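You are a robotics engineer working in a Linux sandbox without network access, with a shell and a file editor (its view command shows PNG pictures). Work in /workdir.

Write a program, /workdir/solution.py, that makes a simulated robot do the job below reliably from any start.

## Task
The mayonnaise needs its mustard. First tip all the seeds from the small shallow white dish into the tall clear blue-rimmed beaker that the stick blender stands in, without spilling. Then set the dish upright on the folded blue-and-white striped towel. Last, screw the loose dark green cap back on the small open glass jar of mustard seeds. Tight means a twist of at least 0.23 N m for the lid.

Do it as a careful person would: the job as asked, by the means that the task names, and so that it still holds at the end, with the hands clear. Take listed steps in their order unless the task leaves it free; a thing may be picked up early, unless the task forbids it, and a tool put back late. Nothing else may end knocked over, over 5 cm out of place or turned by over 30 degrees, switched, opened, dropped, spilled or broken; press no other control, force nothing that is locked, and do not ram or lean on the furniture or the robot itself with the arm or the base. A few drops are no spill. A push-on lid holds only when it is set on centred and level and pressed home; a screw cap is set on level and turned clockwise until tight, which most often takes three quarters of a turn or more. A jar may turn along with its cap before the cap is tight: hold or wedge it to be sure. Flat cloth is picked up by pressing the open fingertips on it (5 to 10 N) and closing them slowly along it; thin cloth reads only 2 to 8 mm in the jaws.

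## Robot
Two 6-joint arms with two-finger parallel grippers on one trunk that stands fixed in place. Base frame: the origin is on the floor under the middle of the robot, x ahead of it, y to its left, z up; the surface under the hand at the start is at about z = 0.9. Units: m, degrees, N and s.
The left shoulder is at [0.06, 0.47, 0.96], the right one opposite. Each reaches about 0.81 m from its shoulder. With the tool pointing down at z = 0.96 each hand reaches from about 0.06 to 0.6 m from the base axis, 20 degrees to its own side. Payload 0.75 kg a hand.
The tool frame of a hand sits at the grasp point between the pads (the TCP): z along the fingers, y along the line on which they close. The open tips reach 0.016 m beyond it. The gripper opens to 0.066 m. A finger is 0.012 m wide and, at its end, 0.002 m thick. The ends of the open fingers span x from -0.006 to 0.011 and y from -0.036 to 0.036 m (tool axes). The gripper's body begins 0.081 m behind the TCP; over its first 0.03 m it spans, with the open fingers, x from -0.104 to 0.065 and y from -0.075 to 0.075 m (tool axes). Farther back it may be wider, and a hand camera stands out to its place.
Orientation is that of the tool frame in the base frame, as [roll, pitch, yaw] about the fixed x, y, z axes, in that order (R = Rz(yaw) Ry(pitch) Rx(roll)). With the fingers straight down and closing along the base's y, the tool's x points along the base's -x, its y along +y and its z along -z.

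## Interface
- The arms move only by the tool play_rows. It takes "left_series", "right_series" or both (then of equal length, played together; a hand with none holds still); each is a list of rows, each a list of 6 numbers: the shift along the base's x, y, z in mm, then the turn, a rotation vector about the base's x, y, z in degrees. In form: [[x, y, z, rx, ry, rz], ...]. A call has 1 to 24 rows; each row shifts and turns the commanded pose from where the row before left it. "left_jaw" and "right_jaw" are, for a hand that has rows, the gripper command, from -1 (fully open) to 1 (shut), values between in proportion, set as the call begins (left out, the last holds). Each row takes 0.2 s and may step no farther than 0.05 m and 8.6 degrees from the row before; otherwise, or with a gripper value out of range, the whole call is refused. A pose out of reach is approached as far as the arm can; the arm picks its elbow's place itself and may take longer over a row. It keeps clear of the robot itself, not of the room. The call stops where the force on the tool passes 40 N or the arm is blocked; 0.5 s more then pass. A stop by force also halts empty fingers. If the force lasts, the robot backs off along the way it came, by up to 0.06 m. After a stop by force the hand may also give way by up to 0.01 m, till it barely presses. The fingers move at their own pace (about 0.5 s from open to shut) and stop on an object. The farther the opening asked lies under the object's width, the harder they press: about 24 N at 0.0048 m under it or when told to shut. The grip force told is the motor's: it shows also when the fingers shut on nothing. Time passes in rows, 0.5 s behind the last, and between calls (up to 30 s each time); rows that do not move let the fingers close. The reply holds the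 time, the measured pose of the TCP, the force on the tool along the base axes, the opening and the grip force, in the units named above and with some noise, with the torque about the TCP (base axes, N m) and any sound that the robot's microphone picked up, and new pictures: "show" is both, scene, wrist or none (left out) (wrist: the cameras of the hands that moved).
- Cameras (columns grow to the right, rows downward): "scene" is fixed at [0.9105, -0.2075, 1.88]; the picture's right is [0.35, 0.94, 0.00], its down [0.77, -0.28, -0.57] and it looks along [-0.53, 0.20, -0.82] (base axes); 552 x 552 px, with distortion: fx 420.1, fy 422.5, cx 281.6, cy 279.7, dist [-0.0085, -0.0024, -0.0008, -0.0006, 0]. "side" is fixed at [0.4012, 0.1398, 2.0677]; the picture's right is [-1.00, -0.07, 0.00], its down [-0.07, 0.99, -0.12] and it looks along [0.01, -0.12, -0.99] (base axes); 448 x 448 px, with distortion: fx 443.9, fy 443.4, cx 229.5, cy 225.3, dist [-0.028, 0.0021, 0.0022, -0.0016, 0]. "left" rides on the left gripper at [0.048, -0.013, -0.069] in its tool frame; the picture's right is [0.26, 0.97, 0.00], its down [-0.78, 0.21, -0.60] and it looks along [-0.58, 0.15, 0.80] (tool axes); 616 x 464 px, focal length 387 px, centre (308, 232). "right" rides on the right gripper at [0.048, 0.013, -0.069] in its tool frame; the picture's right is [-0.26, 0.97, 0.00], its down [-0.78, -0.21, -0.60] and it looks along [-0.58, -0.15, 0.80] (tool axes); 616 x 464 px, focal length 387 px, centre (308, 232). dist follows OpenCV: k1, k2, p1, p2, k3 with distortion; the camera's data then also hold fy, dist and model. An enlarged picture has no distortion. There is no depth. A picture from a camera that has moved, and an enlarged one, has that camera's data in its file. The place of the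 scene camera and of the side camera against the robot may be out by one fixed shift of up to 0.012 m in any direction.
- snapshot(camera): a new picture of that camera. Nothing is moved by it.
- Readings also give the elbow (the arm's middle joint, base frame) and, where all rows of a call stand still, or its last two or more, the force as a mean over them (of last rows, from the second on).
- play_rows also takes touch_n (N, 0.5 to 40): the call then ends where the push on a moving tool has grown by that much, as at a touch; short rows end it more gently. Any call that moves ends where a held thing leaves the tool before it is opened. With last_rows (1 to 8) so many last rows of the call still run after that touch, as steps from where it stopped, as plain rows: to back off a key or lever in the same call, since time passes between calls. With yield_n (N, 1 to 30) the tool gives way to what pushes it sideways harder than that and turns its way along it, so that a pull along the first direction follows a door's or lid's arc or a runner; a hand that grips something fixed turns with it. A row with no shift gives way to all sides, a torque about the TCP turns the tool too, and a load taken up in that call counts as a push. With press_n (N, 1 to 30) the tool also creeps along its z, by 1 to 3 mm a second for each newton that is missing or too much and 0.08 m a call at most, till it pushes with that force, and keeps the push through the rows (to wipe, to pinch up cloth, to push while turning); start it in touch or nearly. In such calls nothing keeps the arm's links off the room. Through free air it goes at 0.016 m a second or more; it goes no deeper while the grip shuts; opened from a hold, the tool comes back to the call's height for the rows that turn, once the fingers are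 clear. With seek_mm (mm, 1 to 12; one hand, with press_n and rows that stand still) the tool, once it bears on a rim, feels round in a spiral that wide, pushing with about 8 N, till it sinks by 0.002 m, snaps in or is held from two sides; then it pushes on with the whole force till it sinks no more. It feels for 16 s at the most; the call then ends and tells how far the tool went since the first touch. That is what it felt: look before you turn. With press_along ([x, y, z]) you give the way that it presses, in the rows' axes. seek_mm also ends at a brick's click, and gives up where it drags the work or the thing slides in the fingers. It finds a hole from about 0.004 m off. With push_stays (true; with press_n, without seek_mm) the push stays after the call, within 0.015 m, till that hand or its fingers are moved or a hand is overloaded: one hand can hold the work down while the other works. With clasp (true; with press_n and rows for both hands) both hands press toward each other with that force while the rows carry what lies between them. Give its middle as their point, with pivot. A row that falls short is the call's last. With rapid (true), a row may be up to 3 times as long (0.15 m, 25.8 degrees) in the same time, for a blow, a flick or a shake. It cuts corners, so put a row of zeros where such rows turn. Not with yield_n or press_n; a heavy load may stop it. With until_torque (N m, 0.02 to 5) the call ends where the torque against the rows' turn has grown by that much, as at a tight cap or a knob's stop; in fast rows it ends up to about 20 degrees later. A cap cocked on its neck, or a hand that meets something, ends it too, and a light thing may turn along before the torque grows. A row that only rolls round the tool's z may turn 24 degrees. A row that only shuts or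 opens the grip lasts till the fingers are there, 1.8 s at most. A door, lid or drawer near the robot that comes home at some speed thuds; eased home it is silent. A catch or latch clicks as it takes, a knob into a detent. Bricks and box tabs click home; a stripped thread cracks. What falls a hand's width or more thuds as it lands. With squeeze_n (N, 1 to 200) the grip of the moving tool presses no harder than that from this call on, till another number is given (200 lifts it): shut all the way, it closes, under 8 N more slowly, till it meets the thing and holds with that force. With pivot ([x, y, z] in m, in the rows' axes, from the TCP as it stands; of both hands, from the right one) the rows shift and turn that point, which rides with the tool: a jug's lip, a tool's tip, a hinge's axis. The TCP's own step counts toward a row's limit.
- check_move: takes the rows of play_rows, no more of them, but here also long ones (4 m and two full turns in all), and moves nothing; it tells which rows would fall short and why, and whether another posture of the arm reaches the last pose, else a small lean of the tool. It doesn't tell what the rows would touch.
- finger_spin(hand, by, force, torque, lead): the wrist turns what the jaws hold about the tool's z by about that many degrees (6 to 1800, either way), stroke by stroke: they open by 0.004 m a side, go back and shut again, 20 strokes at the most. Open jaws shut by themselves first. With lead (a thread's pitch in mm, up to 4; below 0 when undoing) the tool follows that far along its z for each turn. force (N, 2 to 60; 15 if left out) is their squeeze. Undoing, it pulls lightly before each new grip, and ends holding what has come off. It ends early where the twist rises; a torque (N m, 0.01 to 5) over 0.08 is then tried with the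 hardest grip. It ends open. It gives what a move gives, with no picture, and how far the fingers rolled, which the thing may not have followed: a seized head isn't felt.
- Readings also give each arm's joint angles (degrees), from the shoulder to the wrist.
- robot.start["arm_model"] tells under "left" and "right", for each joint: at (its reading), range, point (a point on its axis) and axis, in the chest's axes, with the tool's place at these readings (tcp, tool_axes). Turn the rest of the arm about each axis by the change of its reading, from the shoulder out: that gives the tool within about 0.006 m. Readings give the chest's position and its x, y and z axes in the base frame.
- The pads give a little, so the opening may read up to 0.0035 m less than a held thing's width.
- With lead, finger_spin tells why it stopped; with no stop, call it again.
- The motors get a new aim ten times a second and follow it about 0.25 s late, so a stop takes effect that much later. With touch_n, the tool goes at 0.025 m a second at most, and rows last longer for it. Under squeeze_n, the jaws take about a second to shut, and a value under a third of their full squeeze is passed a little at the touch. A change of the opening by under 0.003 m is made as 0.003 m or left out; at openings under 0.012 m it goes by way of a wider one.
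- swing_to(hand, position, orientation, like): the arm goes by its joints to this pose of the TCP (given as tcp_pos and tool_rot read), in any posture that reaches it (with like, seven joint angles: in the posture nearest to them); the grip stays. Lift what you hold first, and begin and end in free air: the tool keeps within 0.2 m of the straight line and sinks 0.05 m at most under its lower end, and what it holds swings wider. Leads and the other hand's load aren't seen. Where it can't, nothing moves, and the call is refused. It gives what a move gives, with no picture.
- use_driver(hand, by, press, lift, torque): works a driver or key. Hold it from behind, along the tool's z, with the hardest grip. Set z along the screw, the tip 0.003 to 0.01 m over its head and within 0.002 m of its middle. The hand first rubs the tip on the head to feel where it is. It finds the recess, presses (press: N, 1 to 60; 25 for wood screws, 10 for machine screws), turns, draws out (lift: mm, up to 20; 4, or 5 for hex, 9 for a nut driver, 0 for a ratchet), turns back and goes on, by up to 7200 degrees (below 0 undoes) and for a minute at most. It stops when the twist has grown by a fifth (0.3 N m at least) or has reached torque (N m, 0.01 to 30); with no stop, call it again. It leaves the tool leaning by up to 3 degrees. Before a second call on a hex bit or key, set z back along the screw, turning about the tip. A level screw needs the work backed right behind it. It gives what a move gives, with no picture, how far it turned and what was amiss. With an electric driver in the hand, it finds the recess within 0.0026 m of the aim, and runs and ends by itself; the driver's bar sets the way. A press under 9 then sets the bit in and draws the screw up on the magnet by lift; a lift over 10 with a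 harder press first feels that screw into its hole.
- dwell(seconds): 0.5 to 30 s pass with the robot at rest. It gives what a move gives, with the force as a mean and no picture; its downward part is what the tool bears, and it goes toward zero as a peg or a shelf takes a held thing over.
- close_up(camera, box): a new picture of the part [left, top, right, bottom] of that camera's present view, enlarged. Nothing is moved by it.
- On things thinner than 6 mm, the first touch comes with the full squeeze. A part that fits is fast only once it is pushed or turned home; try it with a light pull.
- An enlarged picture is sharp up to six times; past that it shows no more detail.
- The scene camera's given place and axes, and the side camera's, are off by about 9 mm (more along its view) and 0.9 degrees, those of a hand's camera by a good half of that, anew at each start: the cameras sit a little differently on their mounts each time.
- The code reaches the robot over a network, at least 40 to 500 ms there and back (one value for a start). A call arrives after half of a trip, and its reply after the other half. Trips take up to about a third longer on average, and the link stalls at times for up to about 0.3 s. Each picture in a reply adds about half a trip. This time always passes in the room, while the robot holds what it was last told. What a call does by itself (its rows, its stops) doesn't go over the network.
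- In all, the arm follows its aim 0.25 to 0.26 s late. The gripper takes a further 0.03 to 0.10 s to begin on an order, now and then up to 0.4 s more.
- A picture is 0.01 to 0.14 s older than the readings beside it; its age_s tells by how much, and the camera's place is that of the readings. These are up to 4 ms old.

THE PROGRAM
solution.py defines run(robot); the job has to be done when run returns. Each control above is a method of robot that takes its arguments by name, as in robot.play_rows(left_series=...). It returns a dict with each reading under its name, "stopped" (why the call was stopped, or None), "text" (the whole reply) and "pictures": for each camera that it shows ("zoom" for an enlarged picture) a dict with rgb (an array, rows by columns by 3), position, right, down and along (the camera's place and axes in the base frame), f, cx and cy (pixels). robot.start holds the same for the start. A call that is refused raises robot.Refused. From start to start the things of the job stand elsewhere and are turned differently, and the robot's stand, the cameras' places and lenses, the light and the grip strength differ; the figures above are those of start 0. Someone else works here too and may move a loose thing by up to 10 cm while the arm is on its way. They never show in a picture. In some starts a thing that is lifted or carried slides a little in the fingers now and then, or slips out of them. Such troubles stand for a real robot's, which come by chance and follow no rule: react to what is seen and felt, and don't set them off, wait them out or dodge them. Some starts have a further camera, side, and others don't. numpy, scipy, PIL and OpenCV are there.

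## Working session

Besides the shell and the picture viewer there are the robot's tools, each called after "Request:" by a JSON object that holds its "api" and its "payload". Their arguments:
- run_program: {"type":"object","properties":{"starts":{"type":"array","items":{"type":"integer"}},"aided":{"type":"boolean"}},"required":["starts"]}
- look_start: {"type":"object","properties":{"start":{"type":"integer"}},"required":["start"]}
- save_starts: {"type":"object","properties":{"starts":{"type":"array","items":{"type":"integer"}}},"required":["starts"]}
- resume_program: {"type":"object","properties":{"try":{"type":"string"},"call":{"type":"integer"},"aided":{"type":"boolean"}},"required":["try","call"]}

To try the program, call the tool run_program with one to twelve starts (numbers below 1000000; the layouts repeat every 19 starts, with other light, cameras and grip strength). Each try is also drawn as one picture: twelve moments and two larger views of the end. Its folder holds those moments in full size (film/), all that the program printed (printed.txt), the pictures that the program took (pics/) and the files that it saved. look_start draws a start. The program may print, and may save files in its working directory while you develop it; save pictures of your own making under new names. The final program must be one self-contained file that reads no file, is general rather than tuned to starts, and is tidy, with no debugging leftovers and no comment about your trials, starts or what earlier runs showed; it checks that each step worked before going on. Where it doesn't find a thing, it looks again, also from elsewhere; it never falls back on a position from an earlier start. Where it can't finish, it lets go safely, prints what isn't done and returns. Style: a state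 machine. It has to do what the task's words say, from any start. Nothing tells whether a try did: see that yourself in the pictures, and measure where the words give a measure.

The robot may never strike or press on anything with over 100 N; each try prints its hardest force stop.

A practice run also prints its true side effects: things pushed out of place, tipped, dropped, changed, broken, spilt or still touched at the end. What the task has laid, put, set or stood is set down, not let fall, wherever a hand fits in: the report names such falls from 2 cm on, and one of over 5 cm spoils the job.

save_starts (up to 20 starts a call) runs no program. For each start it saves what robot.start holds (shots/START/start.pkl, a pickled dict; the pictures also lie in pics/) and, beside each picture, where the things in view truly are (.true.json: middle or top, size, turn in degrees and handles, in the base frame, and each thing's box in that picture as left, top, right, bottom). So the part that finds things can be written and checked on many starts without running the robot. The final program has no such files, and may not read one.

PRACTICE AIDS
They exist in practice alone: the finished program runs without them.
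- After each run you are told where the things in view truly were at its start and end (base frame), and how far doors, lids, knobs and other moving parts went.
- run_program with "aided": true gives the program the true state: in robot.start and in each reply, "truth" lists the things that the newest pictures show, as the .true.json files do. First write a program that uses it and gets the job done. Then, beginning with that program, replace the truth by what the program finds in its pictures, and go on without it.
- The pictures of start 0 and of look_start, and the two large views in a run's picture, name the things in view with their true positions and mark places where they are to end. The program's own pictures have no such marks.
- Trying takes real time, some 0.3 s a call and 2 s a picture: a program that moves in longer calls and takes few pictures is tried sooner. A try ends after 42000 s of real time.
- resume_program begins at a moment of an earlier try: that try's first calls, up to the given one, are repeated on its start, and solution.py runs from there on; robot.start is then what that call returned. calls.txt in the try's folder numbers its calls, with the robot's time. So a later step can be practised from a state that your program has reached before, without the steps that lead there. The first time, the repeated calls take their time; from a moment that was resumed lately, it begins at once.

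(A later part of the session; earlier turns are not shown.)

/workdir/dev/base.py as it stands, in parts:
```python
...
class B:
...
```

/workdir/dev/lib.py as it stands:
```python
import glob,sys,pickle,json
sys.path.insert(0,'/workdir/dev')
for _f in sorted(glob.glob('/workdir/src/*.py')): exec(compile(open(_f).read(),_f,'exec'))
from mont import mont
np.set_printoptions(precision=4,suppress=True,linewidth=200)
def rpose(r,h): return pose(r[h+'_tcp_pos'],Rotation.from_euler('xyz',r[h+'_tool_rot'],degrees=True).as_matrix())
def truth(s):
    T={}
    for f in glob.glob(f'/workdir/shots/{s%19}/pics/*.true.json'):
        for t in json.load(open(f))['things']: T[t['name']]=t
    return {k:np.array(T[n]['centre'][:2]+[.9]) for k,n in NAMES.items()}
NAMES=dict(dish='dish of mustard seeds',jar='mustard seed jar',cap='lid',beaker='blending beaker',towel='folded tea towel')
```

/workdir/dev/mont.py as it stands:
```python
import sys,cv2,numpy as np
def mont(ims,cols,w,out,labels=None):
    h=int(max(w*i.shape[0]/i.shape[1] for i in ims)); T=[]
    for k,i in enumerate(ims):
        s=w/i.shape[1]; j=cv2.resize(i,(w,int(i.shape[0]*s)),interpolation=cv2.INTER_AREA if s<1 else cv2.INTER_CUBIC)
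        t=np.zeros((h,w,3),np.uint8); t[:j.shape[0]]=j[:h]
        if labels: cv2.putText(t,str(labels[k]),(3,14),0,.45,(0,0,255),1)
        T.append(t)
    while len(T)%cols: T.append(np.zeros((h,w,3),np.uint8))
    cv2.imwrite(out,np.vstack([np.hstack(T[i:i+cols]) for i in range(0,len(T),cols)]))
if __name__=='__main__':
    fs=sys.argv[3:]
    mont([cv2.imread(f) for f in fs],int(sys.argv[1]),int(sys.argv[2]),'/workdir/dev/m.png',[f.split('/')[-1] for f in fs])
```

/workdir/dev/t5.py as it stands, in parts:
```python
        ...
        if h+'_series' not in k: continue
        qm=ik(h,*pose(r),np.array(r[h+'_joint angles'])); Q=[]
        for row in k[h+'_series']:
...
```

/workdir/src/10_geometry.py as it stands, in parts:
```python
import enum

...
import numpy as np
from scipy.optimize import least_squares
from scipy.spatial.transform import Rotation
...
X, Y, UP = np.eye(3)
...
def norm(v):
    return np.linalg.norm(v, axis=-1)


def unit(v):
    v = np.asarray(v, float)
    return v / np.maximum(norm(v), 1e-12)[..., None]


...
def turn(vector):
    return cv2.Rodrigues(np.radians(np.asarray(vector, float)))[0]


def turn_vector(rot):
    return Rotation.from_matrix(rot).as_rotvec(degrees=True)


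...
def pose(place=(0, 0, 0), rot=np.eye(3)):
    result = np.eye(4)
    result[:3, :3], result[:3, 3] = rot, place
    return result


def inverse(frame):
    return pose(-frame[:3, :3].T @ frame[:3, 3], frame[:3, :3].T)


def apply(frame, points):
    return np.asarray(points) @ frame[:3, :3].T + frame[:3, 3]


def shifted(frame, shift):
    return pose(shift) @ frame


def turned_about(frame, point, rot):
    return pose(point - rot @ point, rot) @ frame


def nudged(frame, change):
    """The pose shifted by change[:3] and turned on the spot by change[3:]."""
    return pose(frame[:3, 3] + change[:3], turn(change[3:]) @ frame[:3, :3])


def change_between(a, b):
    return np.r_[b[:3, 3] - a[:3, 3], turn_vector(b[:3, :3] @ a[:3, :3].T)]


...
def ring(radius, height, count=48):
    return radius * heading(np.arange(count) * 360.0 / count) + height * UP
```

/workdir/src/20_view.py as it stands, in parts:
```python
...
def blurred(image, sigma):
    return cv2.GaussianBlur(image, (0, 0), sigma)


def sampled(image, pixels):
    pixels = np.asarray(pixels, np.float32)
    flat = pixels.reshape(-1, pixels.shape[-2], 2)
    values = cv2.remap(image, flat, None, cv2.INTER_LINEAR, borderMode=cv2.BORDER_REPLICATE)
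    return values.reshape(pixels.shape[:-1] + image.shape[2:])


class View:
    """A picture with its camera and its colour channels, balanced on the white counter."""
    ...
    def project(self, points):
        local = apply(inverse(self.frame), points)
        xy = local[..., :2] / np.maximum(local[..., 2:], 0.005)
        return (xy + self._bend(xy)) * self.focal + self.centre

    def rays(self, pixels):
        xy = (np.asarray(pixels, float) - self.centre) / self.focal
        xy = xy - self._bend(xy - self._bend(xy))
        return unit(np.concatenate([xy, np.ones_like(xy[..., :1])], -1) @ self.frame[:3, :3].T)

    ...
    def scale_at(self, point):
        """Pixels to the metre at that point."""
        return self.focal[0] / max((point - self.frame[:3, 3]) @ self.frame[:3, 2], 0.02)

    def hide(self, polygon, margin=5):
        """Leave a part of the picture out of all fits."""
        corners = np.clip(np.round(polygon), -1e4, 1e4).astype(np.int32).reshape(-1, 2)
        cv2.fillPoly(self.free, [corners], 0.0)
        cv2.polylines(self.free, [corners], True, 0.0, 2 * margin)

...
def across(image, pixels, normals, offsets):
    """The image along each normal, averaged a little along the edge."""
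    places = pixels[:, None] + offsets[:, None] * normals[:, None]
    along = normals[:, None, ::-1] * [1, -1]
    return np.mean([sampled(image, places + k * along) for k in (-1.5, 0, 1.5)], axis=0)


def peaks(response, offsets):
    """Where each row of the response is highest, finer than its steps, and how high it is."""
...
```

```bash
cd /workdir; cat > src/30_outline.py <<'E'
# --------------------------------------------------------------------------------------
# Outline fitting: the pose of a round thing of known size from one picture
# --------------------------------------------------------------------------------------


class Edge(enum.IntEnum):
    OUTER = 0       # the outermost edge of any colour
    TEAL = 1        # dark green inside
    AMBER = 2       # mustard-coloured inside
    BRIGHTER = 3    # brighter outside than inside
    DARKER = 4      # darker outside than inside
    BLUE_LINE = 5   # a thin blue line


class Shape:
    """A solid of revolution: convex parts as (profile, edge), lines as (radius, height, edge, arc)."""

    def __init__(self, radius, height, parts=(), lines=()):
        self.radius, self.height, self.lines = radius, height, lines
        self.parts = [(np.vstack([ring(r, z, 72) for r, z in profile]), edge) for profile, edge in parts]

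    def body(self, frame, count=24):
        return apply(frame, np.vstack([ring(self.radius, z, count) for z in (0, self.height)]))

    def outline(self, view, frame):
        """Points of the outline in the thing's own frame, their normals in the picture, their edges."""
        spacing = self.radius / 14 * view.scale_at(frame[:3, 3])
        hulls, pieces = [], []
        for cloud, _ in self.parts:
            pixels = view.project(apply(frame, cloud)).astype(np.float32)
            order = cv2.convexHull(pixels, returnPoints=False).ravel()
            order = np.r_[order, order[0]]
            hulls.append((cloud[order], pixels[order]))
        for (corners, pixels), (_, edge) in zip(hulls, self.parts):
            steps = np.diff(pixels, axis=0)
            lengths = np.r_[0, np.cumsum(norm(steps))]
            at = np.linspace(0, lengths[-1], int(np.clip(lengths[-1] / spacing, 30, 200)), endpoint=False)
            points = np.column_stack([np.interp(at, lengths, c) for c in corners.T])
            normals = unit(steps[np.searchsorted(lengths[:-1], at, "right") - 1])[:, ::-1] * [1, -1]
            others = [hull for _, hull in hulls if hull is not pixels]
            bare = [all(cv2.pointPolygonTest(hull, tuple(p), False) < 0 for hull in others)
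                    for p in view.project(apply(frame, points))]
            pieces.append((points[bare], normals[bare], edge))
        eye = apply(inverse(frame), view.frame[:3, 3])
        for radius, height, edge, arc in self.lines:
            points = ring(radius, height, 80)
            pixels = view.project(apply(frame, points))
            normals = unit(np.roll(pixels, -1, 0) - np.roll(pixels, 1, 0))[:, ::-1] * [1, -1]
            normals *= np.sign(np.sum(normals * (pixels - pixels.mean(0))))
            facing = points[:, :2] @ eye[:2] / radius - radius > 0.1 * norm(eye)
            shown = {"all": np.full(80, True), "top": np.full(80, eye[2] > height), "near": facing,
                     "near top": facing & (eye[2] > height)}[arc]
            pieces.append((points[shown], normals[shown], edge))
        return (np.vstack([p for p, _, _ in pieces]), np.vstack([n for _, n, _ in pieces]),
                np.concatenate([np.full(len(p), edge) for p, _, edge in pieces]))


def edge_channel(view, edge):
    """The channel that grows outward across this kind of edge, and a slope that counts as clear."""
    if edge == Edge.TEAL:
        return -np.maximum(view.teal, 0), 0.012
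    if edge == Edge.AMBER:
        return -np.maximum(view.amber, 0), 0.015
    if edge == Edge.BRIGHTER:
        return view.grey, 0.008
    return -view.grey, 0.006


def edge_field(view, edge, sigma):
    """Two layers whose mix, by an outline's normal, tells how well the edge shows at each pixel."""
    def slopes(image):
        image = blurred(image, sigma)
        return cv2.Sobel(image, -1, 1, 0) * sigma / 8, cv2.Sobel(image, -1, 0, 1) * sigma / 8

    if edge == Edge.BLUE_LINE:
        line = np.tanh((blurred(view.blue, sigma) - blurred(view.blue, 6 * sigma)) / 0.04)
        return line, 0 * line
    if edge == Edge.OUTER:
        gx, gy = slopes(view.colour)
        power = (gx * gx + gy * gy).mean(2) + 0.008 ** 2
        return (gx * gx - gy * gy).mean(2) / power, (2 * gx * gy).mean(2) / power
    channel, clear = edge_channel(view, edge)
    gx, gy = slopes(channel)
    power = np.hypot(gx, gy) + clear
    return gx / power, gy / power


def edge_mix(edge, normal):
    if edge == Edge.BLUE_LINE:
        return 1.0, 0.0
    if edge == Edge.OUTER:
        return normal[0] ** 2 - normal[1] ** 2, 2 * normal[0] * normal[1]
    return normal


def edge_response(view, edge, pixels, normals, offsets, millimetre):
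    """How clearly the edge shows at each offset along each normal; 1 is just clear."""
    def smooth(values, sigma):
        return gaussian_filter1d(values, sigma / (offsets[1] - offsets[0]), axis=1, mode="nearest")

    if edge == Edge.BLUE_LINE:
        blue = across(view.blue, pixels, normals, offsets)
        return (smooth(blue, max(1.0 * millimetre, 0.7)) - smooth(blue, max(3 * millimetre, 2))) / 0.012
    sigma = max(0.6, (0.4 if edge == Edge.BRIGHTER else 0.15) * millimetre)
    channel, clear = (view.colour, 0.008) if edge == Edge.OUTER else edge_channel(view, edge)
    slope = np.gradient(smooth(across(channel, pixels, normals, offsets), sigma), offsets, axis=1)
    slope *= max(sigma, 1.0) / clear
    if edge != Edge.OUTER:
        return slope
    strength = np.sqrt((slope ** 2).mean(2))
    first, last = (np.array([1.2 + 1.5 * sigma, 3.5 + 3 * sigma]) / (offsets[1] - offsets[0])).astype(int)
    padded = np.pad(strength, ((0, 0), (0, last)), mode="edge")
    beyond = np.max([padded[:, k:k + len(offsets)] for k in range(first, last + 1)], axis=0)
    return strength / (0.7 + 0.6 * beyond)


class Fit:
    """A fitted pose with the share of the outline that is in view and the share of that which matches."""

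    def __init__(self, frame, match, shown, information):
        self.frame, self.match, self.shown, self.information = frame, match, shown, information
        self.place, self.axis = frame[:3, 3], frame[:3, 2]


def refined(view, shape, frame, prior, spread, reaches=(3.0, 2.0, 1.2, 0.7, 0.7)):
    """Pull the outline onto the edges nearby; reaches are in millimetres at the thing."""
    millimetre = view.scale_at(apply(frame, shape.height * 0.7 * UP)) / 1000
    probes = np.diag([1e-4] * 3 + [0.05] * 3)
    for reach in reaches:
        reach = max(reach * millimetre, 1.5 * reach + 0.5)
        offsets = np.arange(-2 * reach - 3, 2 * reach + 8, 0.5)
        points, normals, edges = shape.outline(view, frame)
        pixels = view.project(apply(frame, points))
        found, strength = np.zeros((2, len(points)))
        for edge in np.unique(edges):
            these = edges == edge
            response = edge_response(view, edge, pixels[these], normals[these], offsets, millimetre)
            crest = (response >= np.roll(response, 1, 1)) & (response >= np.roll(response, -1, 1))
            merit = crest * np.sqrt(np.maximum(response, 0)) * np.exp(-0.5 * (offsets / reach) ** 2)
            beside = np.abs(offsets - offsets[merit.argmax(1), None]) < 0.6
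            found[these], strength[these] = peaks(response * beside, offsets)
        targets = pixels + normals * found[:, None]
        free = sampled(view.free, pixels) > 0.5
        trust = free * np.clip(strength - 0.5, 0, 1)

        def misses(trial):
            return np.sum((view.project(apply(trial, points)) - targets) * normals, axis=1)

        for _ in range(3):
            miss = misses(frame)
            slopes = np.column_stack([(misses(nudged(frame, p)) - miss) / p.sum() for p in probes])
            weights = trust / (1 + (miss / (0.5 * reach)) ** 2) ** 2 / max(1.5, 0.6 * millimetre) ** 2
            information = slopes.T @ (slopes * weights[:, None])
            pull = slopes.T @ (weights * miss) + change_between(prior, frame) / spread ** 2
            frame = nudged(frame, -np.linalg.solve(information + np.diag(spread ** -2.0), pull))
    close = np.abs(misses(frame)) < max(0.9, shape.radius * 22 * millimetre)
    return Fit(frame, np.sum(trust * close) / max(free.sum(), 1), free.mean(), information)


def fitted(view, shape, guess, doubt=0.02, lean=4.0):
    """The best pose of the shape within about doubt (m) and lean (degrees) of the guess."""
    eye = view.frame[:3, 3]
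    middle = apply(guess, shape.height * 0.7 * UP)
    scale = view.scale_at(middle)
    stride = max(1, int(round(scale * shape.radius / 30)))
    reach = int(np.clip(doubt * scale / stride, 4, 60))
    pad = 2 * reach + 1
    fields = {}
    for edge in np.unique(shape.outline(view, guess)[2]):
        layers = edge_field(view, edge, max(1.0, 0.0003 * scale))
        fields[edge] = [np.pad(blurred(f * view.free, stride)[::stride, ::stride], pad) for f in layers]
    sight = unit(middle - eye)
    sideways = unit(np.cross(sight, guess[:3, 2] + 1e-3 * X))
    depths = max(1, round(min(doubt / norm(middle - eye), 0.25) / 0.05))
    leans = 5.0 * np.arange(-int(lean / 4), int(lean / 4) + 1)
    candidates = []
    for depth, nod, roll in itertools.product(range(-depths, depths + 1), leans, leans):
        trial = turned_about(guess, middle, turn(nod * sideways + roll * sight))
        trial = shifted(trial, (middle - eye) * (1.05 ** depth - 1))
        points, normals, edges = shape.outline(view, trial)
        cells = np.round(view.project(apply(trial, points)) / stride).astype(int) + pad - reach
        score = np.zeros((pad, pad), np.float32)
        for (u, v), normal, edge in zip(cells.tolist(), normals.tolist(), edges.tolist()):
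            for layer, weight in zip(fields.get(edge, ()), edge_mix(edge, normal)):
                if 0 <= u <= layer.shape[1] - pad and 0 <= v <= layer.shape[0] - pad:
                    score += weight * layer[v:v + pad, u:u + pad]
        shift = (np.array(np.unravel_index(score.argmax(), score.shape))[::-1] - reach) * stride
        aside = (view.rays(view.project(middle) + shift) - sight) * norm(middle - eye) * 1.05 ** depth
        candidates.append((score.max() / len(points), shifted(trial, aside)))
    candidates.sort(key=lambda c: -c[0])
    spread = np.array([doubt] * 3 + [lean] * 3)
    fits = [refined(view, shape, trial, guess, spread) for _, trial in candidates[:4]]
    return max(fits, key=lambda fit: fit.match * np.sqrt(fit.shown))


SHAPES = {
    "cap": Shape(0.0195, 0.018, [([(0.0194, 0.0003), (0.0194, 0.0165), (0.0182, 0.018)], Edge.TEAL)],
                 [(0.019, 0.0172, Edge.DARKER, "near top")]),
    "dish": Shape(0.042, 0.03, [([(0.022, 0.0), (0.031, 0.008), (0.0375, 0.017), (0.042, 0.0285),
                                  (0.041, 0.0298)], Edge.OUTER)],
                  [(0.039, 0.029, Edge.BRIGHTER, "top")]),
    "jar": Shape(0.0215, 0.1, [([(0.0195, 0.0), (0.0215, 0.003), (0.0215, 0.073), (0.0195, 0.078)], Edge.OUTER),
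                               ([(0.0168, 0.08), (0.0168, 0.0985), (0.016, 0.1)], Edge.OUTER)],
                 [(0.0205, 0.003, Edge.AMBER, "near")]),
    "beaker": Shape(0.052, 0.154, lines=[(0.05, 0.1525, Edge.BLUE_LINE, "all")]),
}


E
sed -i 's/^import enum$/import enum\nimport itertools/; s/^from scipy.optimize import least_squares/from scipy.ndimage import gaussian_filter1d\nfrom scipy.optimize import least_squares/' src/10_geometry.py
cat > src/35_handcam.py <<'E'
# --------------------------------------------------------------------------------------
# The hand cameras' true places on the tools, from the fingers' outlines
# --------------------------------------------------------------------------------------

# Corners along a finger's outline, in tool axes, with y counted outward from the jaw's face.
FINGER_OUTLINE = np.array([[12.65, 9.87, -4.0], [8.98, 0.31, 15.76], [-0.95, -0.12, 14.7],
                           [-13.35, 3.28, -20.0]]) / 1000
FINGER_REACH = {"left": 0.0011, "right": -0.0011}


def finger_outline(hand, side, width):
    return (FINGER_OUTLINE + [0, width / 2, FINGER_REACH[hand]]) * [1, side, 1]


def hide_fingers(view, hand, tool, width):
    for side in (-1, 1):
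        back, tip, heel, inner = view.project(apply(tool, finger_outline(hand, side, width)))
        outward, downward = 900 * unit(back - tip), 900 * unit(inner - heel)
        view.hide([tip + outward, tip, heel, heel + downward, heel + downward + outward])


def camera_mount(hand, nominal, shots):
    """The camera's pose in the tool frame from (view, opening) pairs, and the share of edges found."""
    spread = np.array([0.003, 0.003, 0.004, 0.3, 0.3, 0.3])
    shares = [np.linspace(0.08, 0.92, 14), np.linspace(0.25, 0.75, 6), np.linspace(0.08, 0.92, 20)]

    def outline(view, width, change):
        view.frame = nudged(nominal, change)
        pixels, normals = [], []
        for side in (-1, 1):
            corners = view.project(finger_outline(hand, side, width))
            for a, b, share in zip(corners, corners[1:], shares):
                pixels.append(a + share[:, None] * (b - a))
                normals.append(np.tile(unit(b - a)[::-1] * [-side, side], (len(share), 1)))
        return np.vstack(pixels), np.vstack(normals)

    change = np.zeros(6)
    for reach in (55, 25, 8, 3):
        offsets, edges = np.arange(-reach, reach + 0.1, 0.5), []
        for view, width in shots:
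            pixels, normals = outline(view, width, change)
            grey = across(blurred(view.grey, 0.8), pixels, normals, offsets)
            found, strength = peaks(np.gradient(grey, axis=1), offsets)
            edges.append((pixels + normals * found[:, None], strength > 0.035))

        def misses(scaled):
            result = [scaled]
            for (view, width), (targets, clear) in zip(shots, edges):
                pixels, normals = outline(view, width, scaled * spread)
                result.append(np.sum((pixels - targets) * normals, axis=1)[clear] / 0.5)
            return np.concatenate(result)

        solution = least_squares(misses, change / spread, loss="cauchy", f_scale=max(3, reach / 2))
        change = solution.x * spread
    return nudged(nominal, change), np.sum(np.abs(solution.fun[6:]) < 2) / (80 * len(shots))


E
cat >> dev/lib.py <<'E'
def hand_view(r,h,mount,key=None):
    t=rpose(r,h); v=View(r['pictures'][key or h],t@mount); hide_fingers(v,h,t,r[h+'_width']); v.rgb=r['pictures'][key or h]['rgb']; return v
def mount_of(log,h):
    r=log[0][2]; nom=inverse(rpose(r,h))@View(r['pictures'][h]).given
    sh=[(View(r['pictures'][h]),r[h+'_width']) for t,k,r in log if t in('start','width','home','over') and h in r['pictures'] and r[h+'_width']>.045]
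    return camera_mount(h,nom,sh)
def draw(v,rgb,shape,frame,size=None):
    pts,n,e=shape.outline(v,frame); u=v.project(apply(frame,pts)); c=(u.min(0)+u.max(0))/2; q=max(np.ptp(u,axis=0))*.6; k=(size or 300)/2/q
    M=np.array([[k,0,-(c[0]-q)*k],[0,k,-(c[1]-q)*k]]); im=cv2.warpAffine(rgb[...,::-1].copy(),M,(size or 300,)*2,flags=cv2.INTER_CUBIC)
    for p,ee in zip(u[::2]*k+M[:,2],e[::2]): cv2.circle(im,(int(p[0]*16),int(p[1]*16)),14,(0,0,255) if ee<2 else (0,255,0),-1,cv2.LINE_AA,4)
    return im
E
cat > dev/t7.py <<'E'
from lib import *
import time
name=sys.argv[1]; ims=[];lab=[]
for s in(0,2,5,7,8,10):
    log=pickle.load(open(f'/workdir/runs/005_start{s}/log.pkl','rb')); T=truth(s)
    for t,k,r in log:
        if t.endswith(':'+NAMES[name]):
            p=r['pictures']['zoom']; v=View(p); t0=time.time(); f=fitted(v,SHAPES[name],pose(T[name]),.05,3)
            e=v.frame[:3,3]; si=unit(T[name]-e); sw=unit(np.cross(si,UP))
            print(s,t[:5],f'{f.match:.2f} {f.shown:.2f} range {norm(f.place-e)/norm(T[name]-e):.3f} elev {-np.degrees(np.arcsin(si[2])):.0f} nod {turn_vector(f.frame[:3,:3])@sw:.1f}',((f.place-T[name])*1000).round(),f'{time.time()-t0:.2f}s')
            ims.append(draw(v,p['rgb'],SHAPES[name],f.frame)); lab.append(f'{s} {f.match:.2f}')
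mont(ims,6,250,f'/workdir/dev/m_{name}.png',lab)
E
cd dev; for n in cap dish jar beaker; do python3 t7.py $n; done; python3 mont.py 1 1500 m_cap.png m_dish.png m_jar.png m_beaker.png
```

```text
0 scene 0.72 1.00 range 0.990 elev 57 nod -3.5 [ 1. -4. 12.] 0.08s
0 side: 0.92 1.00 range 1.030 elev 87 nod 2.6 [  5.   1. -35.] 0.06s
2 scene 0.72 1.00 range 1.035 elev 62 nod -4.3 [ -1. -33. -22.] 0.08s
2 side: 0.82 1.00 range 1.029 elev 74 nod -4.5 [ 13.   6. -35.] 0.06s
5 scene 0.79 1.00 range 1.027 elev 49 nod -3.0 [  7. -24. -22.] 0.10s
5 side: 0.91 1.00 range 1.037 elev 79 nod -4.5 [  3.  -0. -44.] 0.07s
7 scene 0.72 1.00 range 1.004 elev 54 nod -3.0 [-24.  10.  -2.] 0.08s
7 side: 0.80 1.00 range 1.038 elev 84 nod -3.6 [-12.   6. -44.] 0.06s
8 scene 0.83 1.00 range 0.989 elev 48 nod -3.0 [ 19. -15.   4.] 0.07s
8 side: 0.91 1.00 range 1.048 elev 78 nod 8.6 [ -9.  24. -54.] 0.06s
10 scene 0.78 1.00 range 1.035 elev 60 nod -4.2 [ -6. -34. -20.] 0.07s
10 side: 0.78 1.00 range 1.030 elev 85 nod -1.8 [ -2.  -4. -35.] 0.05s
0 scene 0.99 1.00 range 0.957 elev 62 nod -1.6 [ 16. -15.  43.] 0.14s
0 side: 0.99 1.00 range 0.997 elev 85 nod -3.1 [2. 0. 4.] 0.09s
2 scene 0.85 1.00 range 0.999 elev 55 nod -1.0 [ -7. -13.   9.] 0.09s
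2 side: 0.92 1.00 range 0.992 elev 81 nod -2.1 [15. -3.  9.] 0.08s
5 scene 0.96 1.00 range 0.984 elev 44 nod -1.7 [-21.  -9.  10.] 0.11s
5 side: 1.00 1.00 range 0.992 elev 77 nod -0.0 [-4. -1.  8.] 0.09s
7 scene 0.89 1.00 range 0.971 elev 58 nod -0.1 [-30. -11.  29.] 0.13s
7 side: 1.00 1.00 range 0.985 elev 88 nod -0.7 [-13.   3.  17.] 0.11s
8 scene 0.82 1.00 range 0.965 elev 52 nod 0.0 [ 28. -33.  32.] 0.10s
8 side: 1.00 1.00 range 0.980 elev 82 nod -1.5 [ 8. 18. 22.] 0.08s
10 scene 0.87 1.00 range 0.995 elev 55 nod -0.9 [ -4. -12.  15.] 0.10s
10 side: 1.00 1.00 range 0.992 elev 89 nod -0.2 [-1. -4. 10.] 0.11s
0 scene 0.88 1.00 range 0.975 elev 57 nod 1.3 [ 9. -7. 28.] 0.13s
0 side: 0.92 1.00 range 1.007 elev 82 nod 0.2 [ 4.  0. -8.] 0.09s
2 scene 0.83 1.00 range 1.002 elev 54 nod 2.3 [ -3. -16.   9.] 0.12s
2 side: 0.79 1.00 range 1.011 elev 81 nod -0.7 [ 15.  -0. -15.] 0.09s
5 scene 0.81 1.00 range 0.997 elev 47 nod 1.5 [-11. -14.   3.] 0.13s
5 side: 0.85 1.00 range 0.999 elev 81 nod 0.7 [-2. -3.  1.] 0.10s
7 scene 0.86 1.00 range 0.988 elev 55 nod 0.5 [-26.  -0.  18.] 0.14s
7 side: 0.95 1.00 range 0.993 elev 83 nod 1.0 [-12.   1.  10.] 0.09s
8 scene 0.81 1.00 range 0.967 elev 48 nod 1.3 [ 30. -32.  29.] 0.13s
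8 side: 0.83 1.00 range 0.997 elev 74 nod -0.4 [ 5. 17.  3.] 0.10s
10 scene 0.89 1.00 range 1.020 elev 54 nod 0.4 [ -5. -27.  -5.] 0.13s
10 side: 0.99 1.00 range 1.002 elev 85 nod 0.2 [ 0. -5. -2.] 0.09s
0 scene 0.79 1.00 range 0.952 elev 62 nod 0.9 [ 12. -21.  47.] 0.05s
0 side: 0.69 1.00 range 0.963 elev 78 nod -1.0 [-10.  -7.  43.] 0.04s
2 scene 0.82 1.00 range 0.990 elev 57 nod 0.0 [-15. -14.  12.] 0.05s
2 side: 0.84 1.00 range 0.972 elev 72 nod 0.8 [  8. -11.  34.] 0.04s
5 scene 0.82 1.00 range 0.979 elev 41 nod 0.1 [-28. -13.   8.] 0.07s
5 side: 0.83 1.00 range 0.970 elev 69 nod 1.3 [-14.  -6.  34.] 0.05s
7 scene 0.82 1.00 range 0.956 elev 50 nod 0.3 [-37. -29.  40.] 0.05s
7 side: 0.83 1.00 range 0.965 elev 76 nod 1.0 [-19.  -2.  39.] 0.05s
8 scene 0.80 1.00 range 0.955 elev 49 nod 0.3 [ 29. -48.  45.] 0.06s
8 side: 0.86 1.00 range 0.961 elev 84 nod 0.3 [ 6. 11. 46.] 0.05s
10 scene 0.78 1.00 range 0.987 elev 62 nod 0.7 [ -8. -14.  21.] 0.05s
10 side: 0.83 1.00 range 0.971 elev 80 nod 0.6 [-7. -6. 33.] 0.04s
```

View /workdir/dev/m.png

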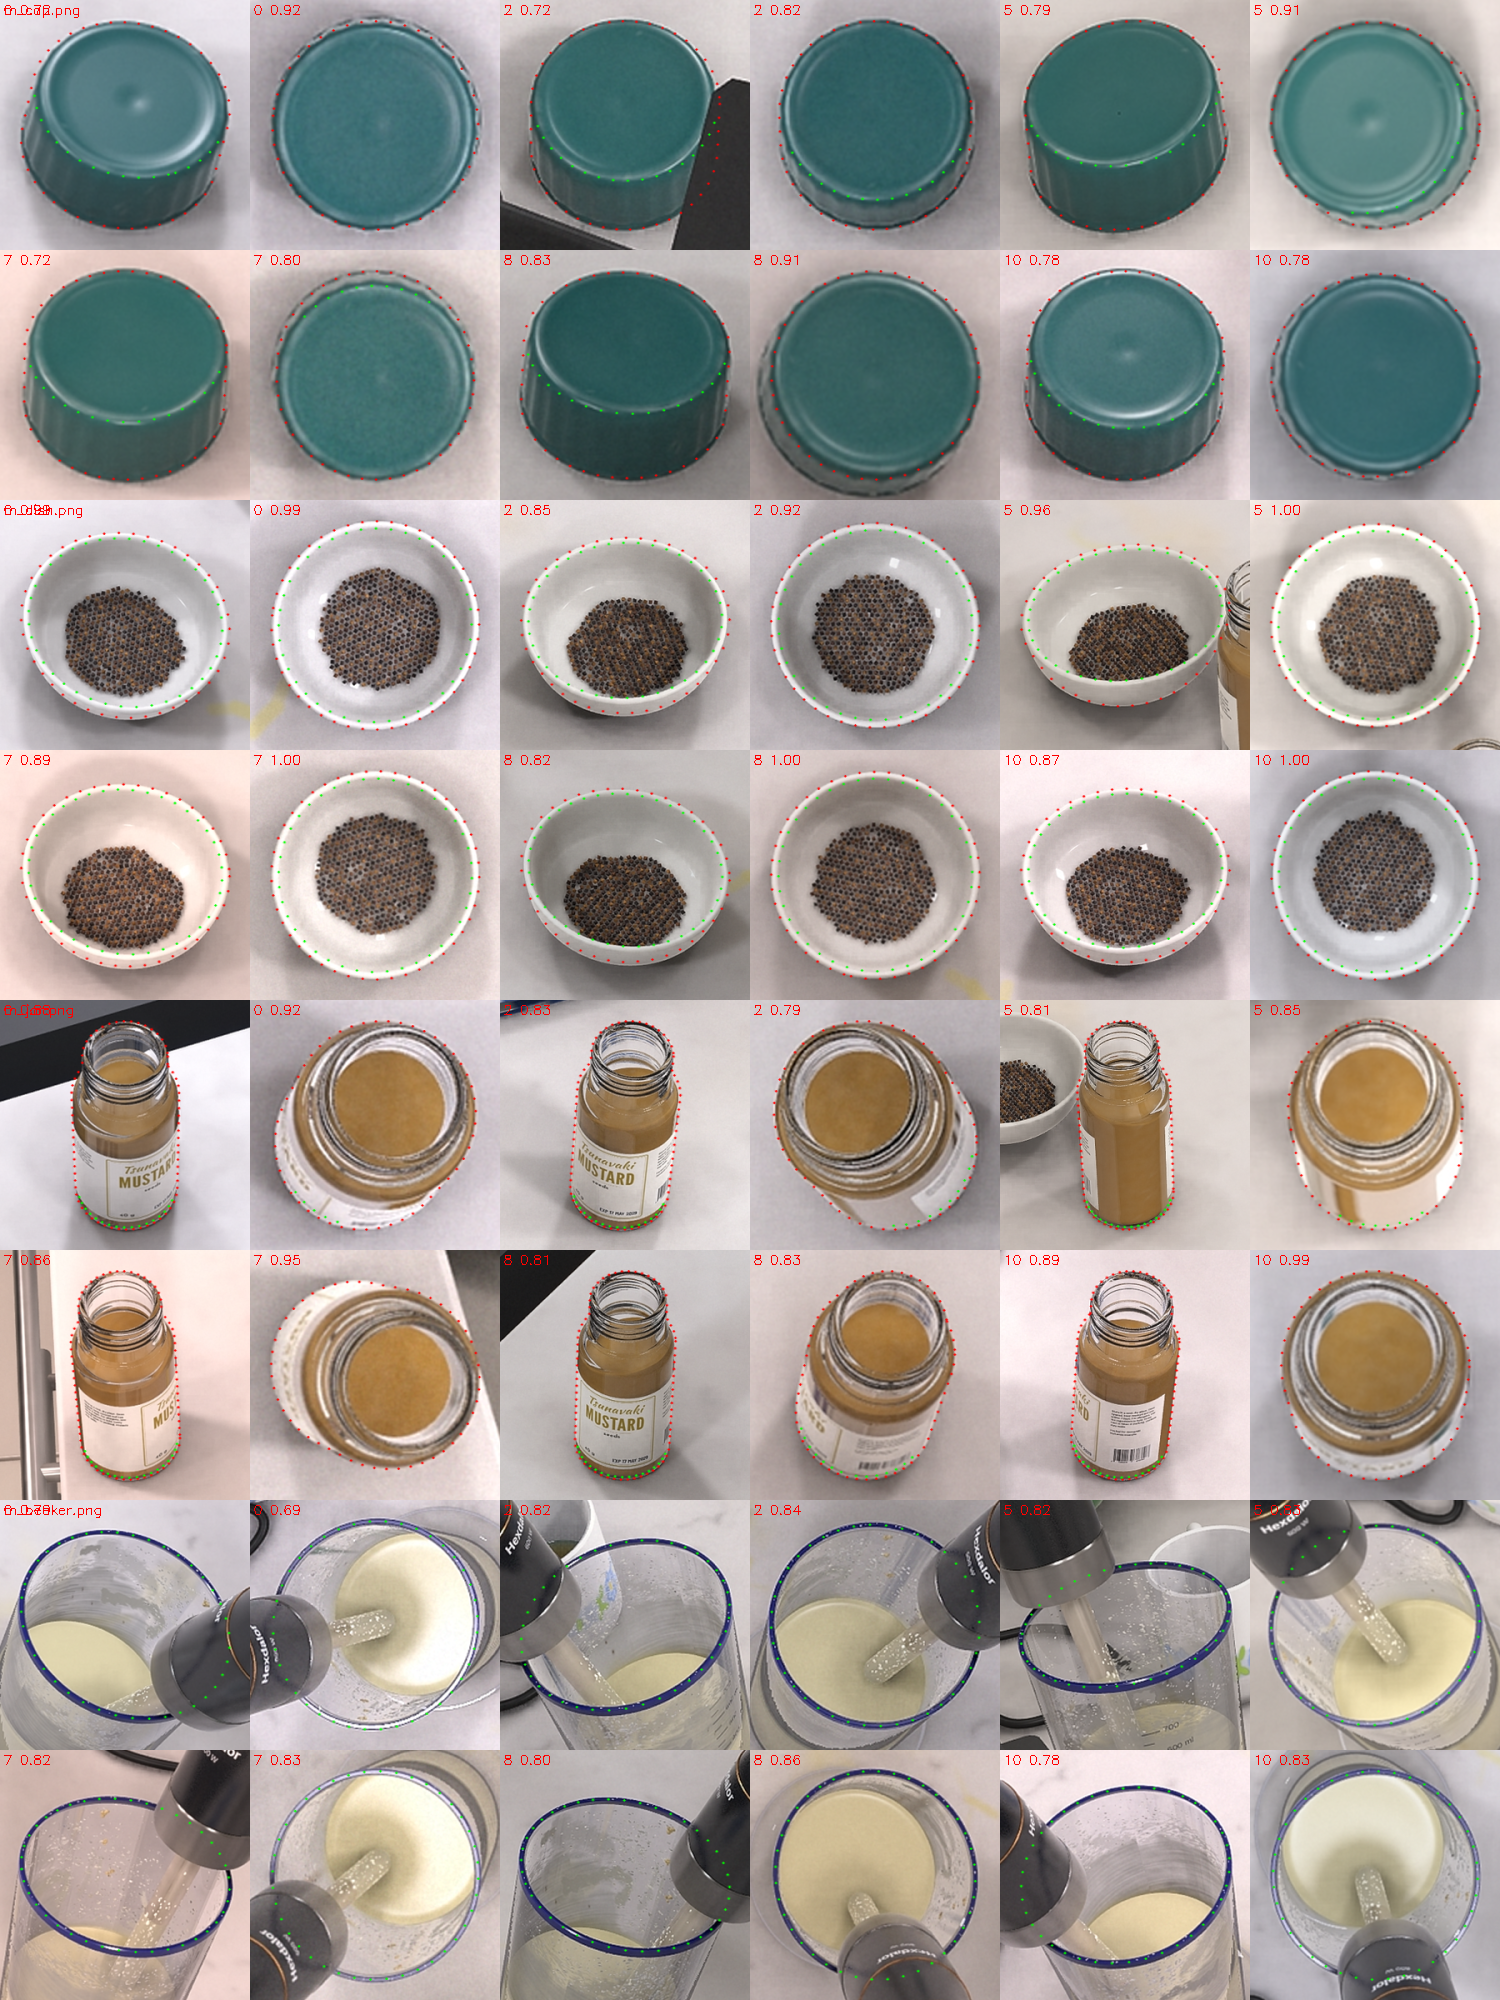

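```bash
cd /workdir; python3 - <<'E'
import re
s=open('src/30_outline.py').read()
s=s.replace("return -np.maximum(view.teal, 0), 0.012","return view.colour[..., 0] - np.maximum(view.teal, 0), 0.025")
s=s.replace("[(0.0194, 0.0003), (0.0194, 0.0165), (0.0182, 0.018)]","[(0.0194, 0.0003), (0.0187, 0.0165), (0.0178, 0.018)]").replace("(0.019, 0.0172, Edge.DARKER","(0.0185, 0.0172, Edge.DARKER").replace("(0.05, 0.1525","(0.0513, 0.1525")
open('src/30_outline.py','w').write(s)
E
cat > dev/t8.py <<'E'
from lib import *
import time
def shapes(g):
    g=g/1000
    return {'cap':Shape(.0195,.018,[([(g[0],g[1]),(g[2],.0165),(g[3],.018)],Edge.TEAL)],[(g[4],g[5],Edge.DARKER,'near top')]),
     'dish':Shape(.042,.03,[([(g[6],0),(g[7],.008),(g[8],.017),(g[9],.0275),(g[9]-.001,g[10])],Edge.OUTER)],[(g[11],g[12],Edge.BRIGHTER,'top')]),
     'jar':Shape(.0215,.1,[([(g[13],0),(g[14],.003),(g[15],.073),(g[16],.078)],Edge.OUTER),([(g[17],.08),(g[18],.0985),(g[18]-.0008,g[19])],Edge.OUTER)],[(g[20],g[21],Edge.AMBER,'near')]),
     'beaker':Shape(.052,.154,lines=[(g[22],g[23],Edge.BLUE_LINE,'all')])}
own={'cap':range(0,6),'dish':range(6,13),'jar':range(13,22),'beaker':range(22,24)}
g0=np.array([19.4,.3,18.7,17.8,18.5,17.2, 22,31,37.5,42.2,29.5,39,29, 19.5,21.5,21.5,19.5,16.8,16.8,100,20.5,3, 51.3,152.5])
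def contours(v,sh,fr):
    return [cv2.convexHull(v.project(apply(fr,c)).astype(np.float32)) for c,_ in sh.parts]+[v.project(apply(fr,ring(r,z,120))).astype(np.float32) for r,z,_,_ in sh.lines]
def targets(v,sh,fr):
    pts,n,e=sh.outline(v,fr); u=v.project(apply(fr,pts)); mm=v.scale_at(fr[:3,3])/1000; off=np.arange(-8,14,.5); out=[]
    C=contours(v,sh,fr); K=[k for _,k in sh.parts]+[l[2] for l in sh.lines]
    for k in np.unique(e):
        m=e==k; r=edge_response(v,k,u[m],n[m],off,mm); s,top=peaks(r*(abs(off)<2.6),off)
        for q0,q,t in zip(u[m],u[m]+n[m]*s[:,None],top*(sampled(v.free,u[m])>.5)):
            if t>1.2: out.append((min((abs(cv2.pointPolygonTest(c,tuple(q0),True)),i) for i,c in enumerate(C) if K[i]==k)[1],tuple(q)))
    return out[::2]
SH=shapes(g0); cams=[]; ims=[];lab=[]
for run in sorted(glob.glob('/workdir/runs/00[56]_*')):
    s=int(run.split('start')[1]); log=pickle.load(open(run+'/log.pkl','rb')); T=truth(s); M={h:mount_of(log,h)[0] for h in('left','right')}
    for cam in('scene','side'):
        ob=[]
        for t,k,r in log:
            for n in SH:
                if t==cam+':'+NAMES[n]:
                    v=View(r['pictures']['zoom']); f=fitted(v,SH[n],pose(T[n]),.05,3); ob.append((n,v,targets(v,SH[n],f.frame),f))
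                    v.colour=v.grey=v.teal=v.amber=v.blue=v.free=None
        if ob: cams.append(dict(run=run,s=s,h=cam,ob=ob,base=v.given,sig=np.array([.008]*3+[.5]*3),T=T))
    for i,(t,k,r) in enumerate(log):
        for h in('left','right'):
            if h not in r.get('pictures',{}) or t in('start','width'): continue
            v=hand_view(r,h,M[h]); ob=[]
            for n in SH:
                if sampled(v.free,v.project(apply(pose(T[n]),SH[n].outline(v,pose(T[n]))[0]))).mean()<.6 or (T[n]-v.frame[:3,3])@v.frame[:3,2]<.05: continue
                f=fitted(v,SH[n],pose(T[n]),.012+.1*norm(T[n]-v.frame[:3,3]),4)
                if f.match>.62 and f.shown>.65: ob.append((n,v,targets(v,SH[n],f.frame),f))
                elif f.shown>.65: ims.append(draw(v,v.rgb,SH[n],f.frame)); lab.append(f'{s} {i} {f.match:.2f}')
            v.colour=v.grey=v.teal=v.amber=v.blue=v.free=v.rgb=None
            if ob: cams.append(dict(run=run,s=s,h=h,i=i,tag=t,ob=ob,base=v.frame,sig=np.array([.01]*3+[4]*3),T=T,q=np.array(r[h+'_joint angles']),tool=rpose(r,h),mount=M[h]))
print(len(cams),sum(len(c['ob']) for c in cams),len(ims)); mont(ims[:24],8,190,'/workdir/dev/m.png',lab)
def res(c,e,SH):
    o=[]
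    for n,v,tg,_ in c['ob']:
        v.frame=nudged(c['base'],e); C=contours(v,SH[n],pose(c['T'][n])); o+=[cv2.pointPolygonTest(C[i],q,True) for i,q in tg]
    return np.array(o)/1.0
for c in cams:
    def f(e): 
        D=nudged(c['base'],e*c['sig'])@inverse(c['base']); o=[e]
        for n,v,tg,ft in c['ob']:
            w,U=np.linalg.eigh(ft.information); o.append(np.sqrt(np.clip(w,0,1e7))*(U.T@change_between(ft.frame,inverse(D)@pose(c['T'][n]))))
        return np.concatenate(o)
    c['e']=least_squares(f,np.zeros(6)).x*c['sig']
g=g0.copy()
for it in range(4):
    H=np.eye(24)/1.0; b=(g-g0)/1.0; S0=shapes(g); S1=[shapes(g+.1*np.eye(24)[j]) for j in range(24)]; st=[]; allr=[]
    for c in cams:
        r=res(c,c['e'],S0); w=1/(1+(r/(1 if it else 2))**2); allr+=list(r)
        A=np.column_stack([(res(c,c['e']+d,S0)-r)/d.sum() for d in np.diag([5e-5]*3+[.02]*3)]); B=np.zeros((len(r),24))
        for j in [j for n,*_ in c['ob'] for j in own[n]]: B[:,j]=(res(c,c['e'],S1[j])-r)/.1
        Haa=np.linalg.inv(A.T@(A*w[:,None])+np.diag(c['sig']**-2.)); Hab=A.T@(B*w[:,None]); ba=A.T@(w*r)+c['e']/c['sig']**2
        H+=B.T@(B*w[:,None])-Hab.T@Haa@Hab; b+=B.T@(w*r)-Hab.T@Haa@ba; st.append((Haa,Hab,ba)); c['cov']=Haa
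    d=-np.linalg.solve(H,b)*(it>0); g=g+d
    for c,(Haa,Hab,ba) in zip(cams,st): c['e']=c['e']-Haa@(ba+Hab@d)
    print(np.median(np.abs(allr)),np.percentile(np.abs(allr),90))
for n in own: print(n,g[own[n]].round(2),np.sqrt(np.diag(np.linalg.inv(H)))[own[n]].round(2))
for c in cams: c['names']=[o[0] for o in c['ob']]; del c['ob']
pickle.dump(cams,open('/workdir/dev/cams.pkl','wb'))
E
cd dev; time python3 t8.py
```

```text
234 407 22
0.5753929060659385 2.3648301248566206
0.5135043723476986 1.938633011421304
0.3556481393003271 1.4863267882139526
0.3253832892415528 1.3635725639529648
cap [19.36 -0.18 18.62 17.55 17.8  16.41] [0.02 0.06 0.02 0.04 0.03 0.08]
dish [23.65 32.7  39.23 42.51 29.35 39.78 29.61] [0.16 0.07 0.04 0.02 0.06 0.01 0.05]
jar [19.69 21.66 21.38 19.36 17.54 17.06 99.75 21.16  3.9 ] [0.08 0.02 0.02 0.07 0.07 0.02 0.05 0.05 0.11]
beaker [ 52.01 153.73] [0.03 0.12]
real	2m18.935s
user	2m15.899s
sys	0m0.937s
```

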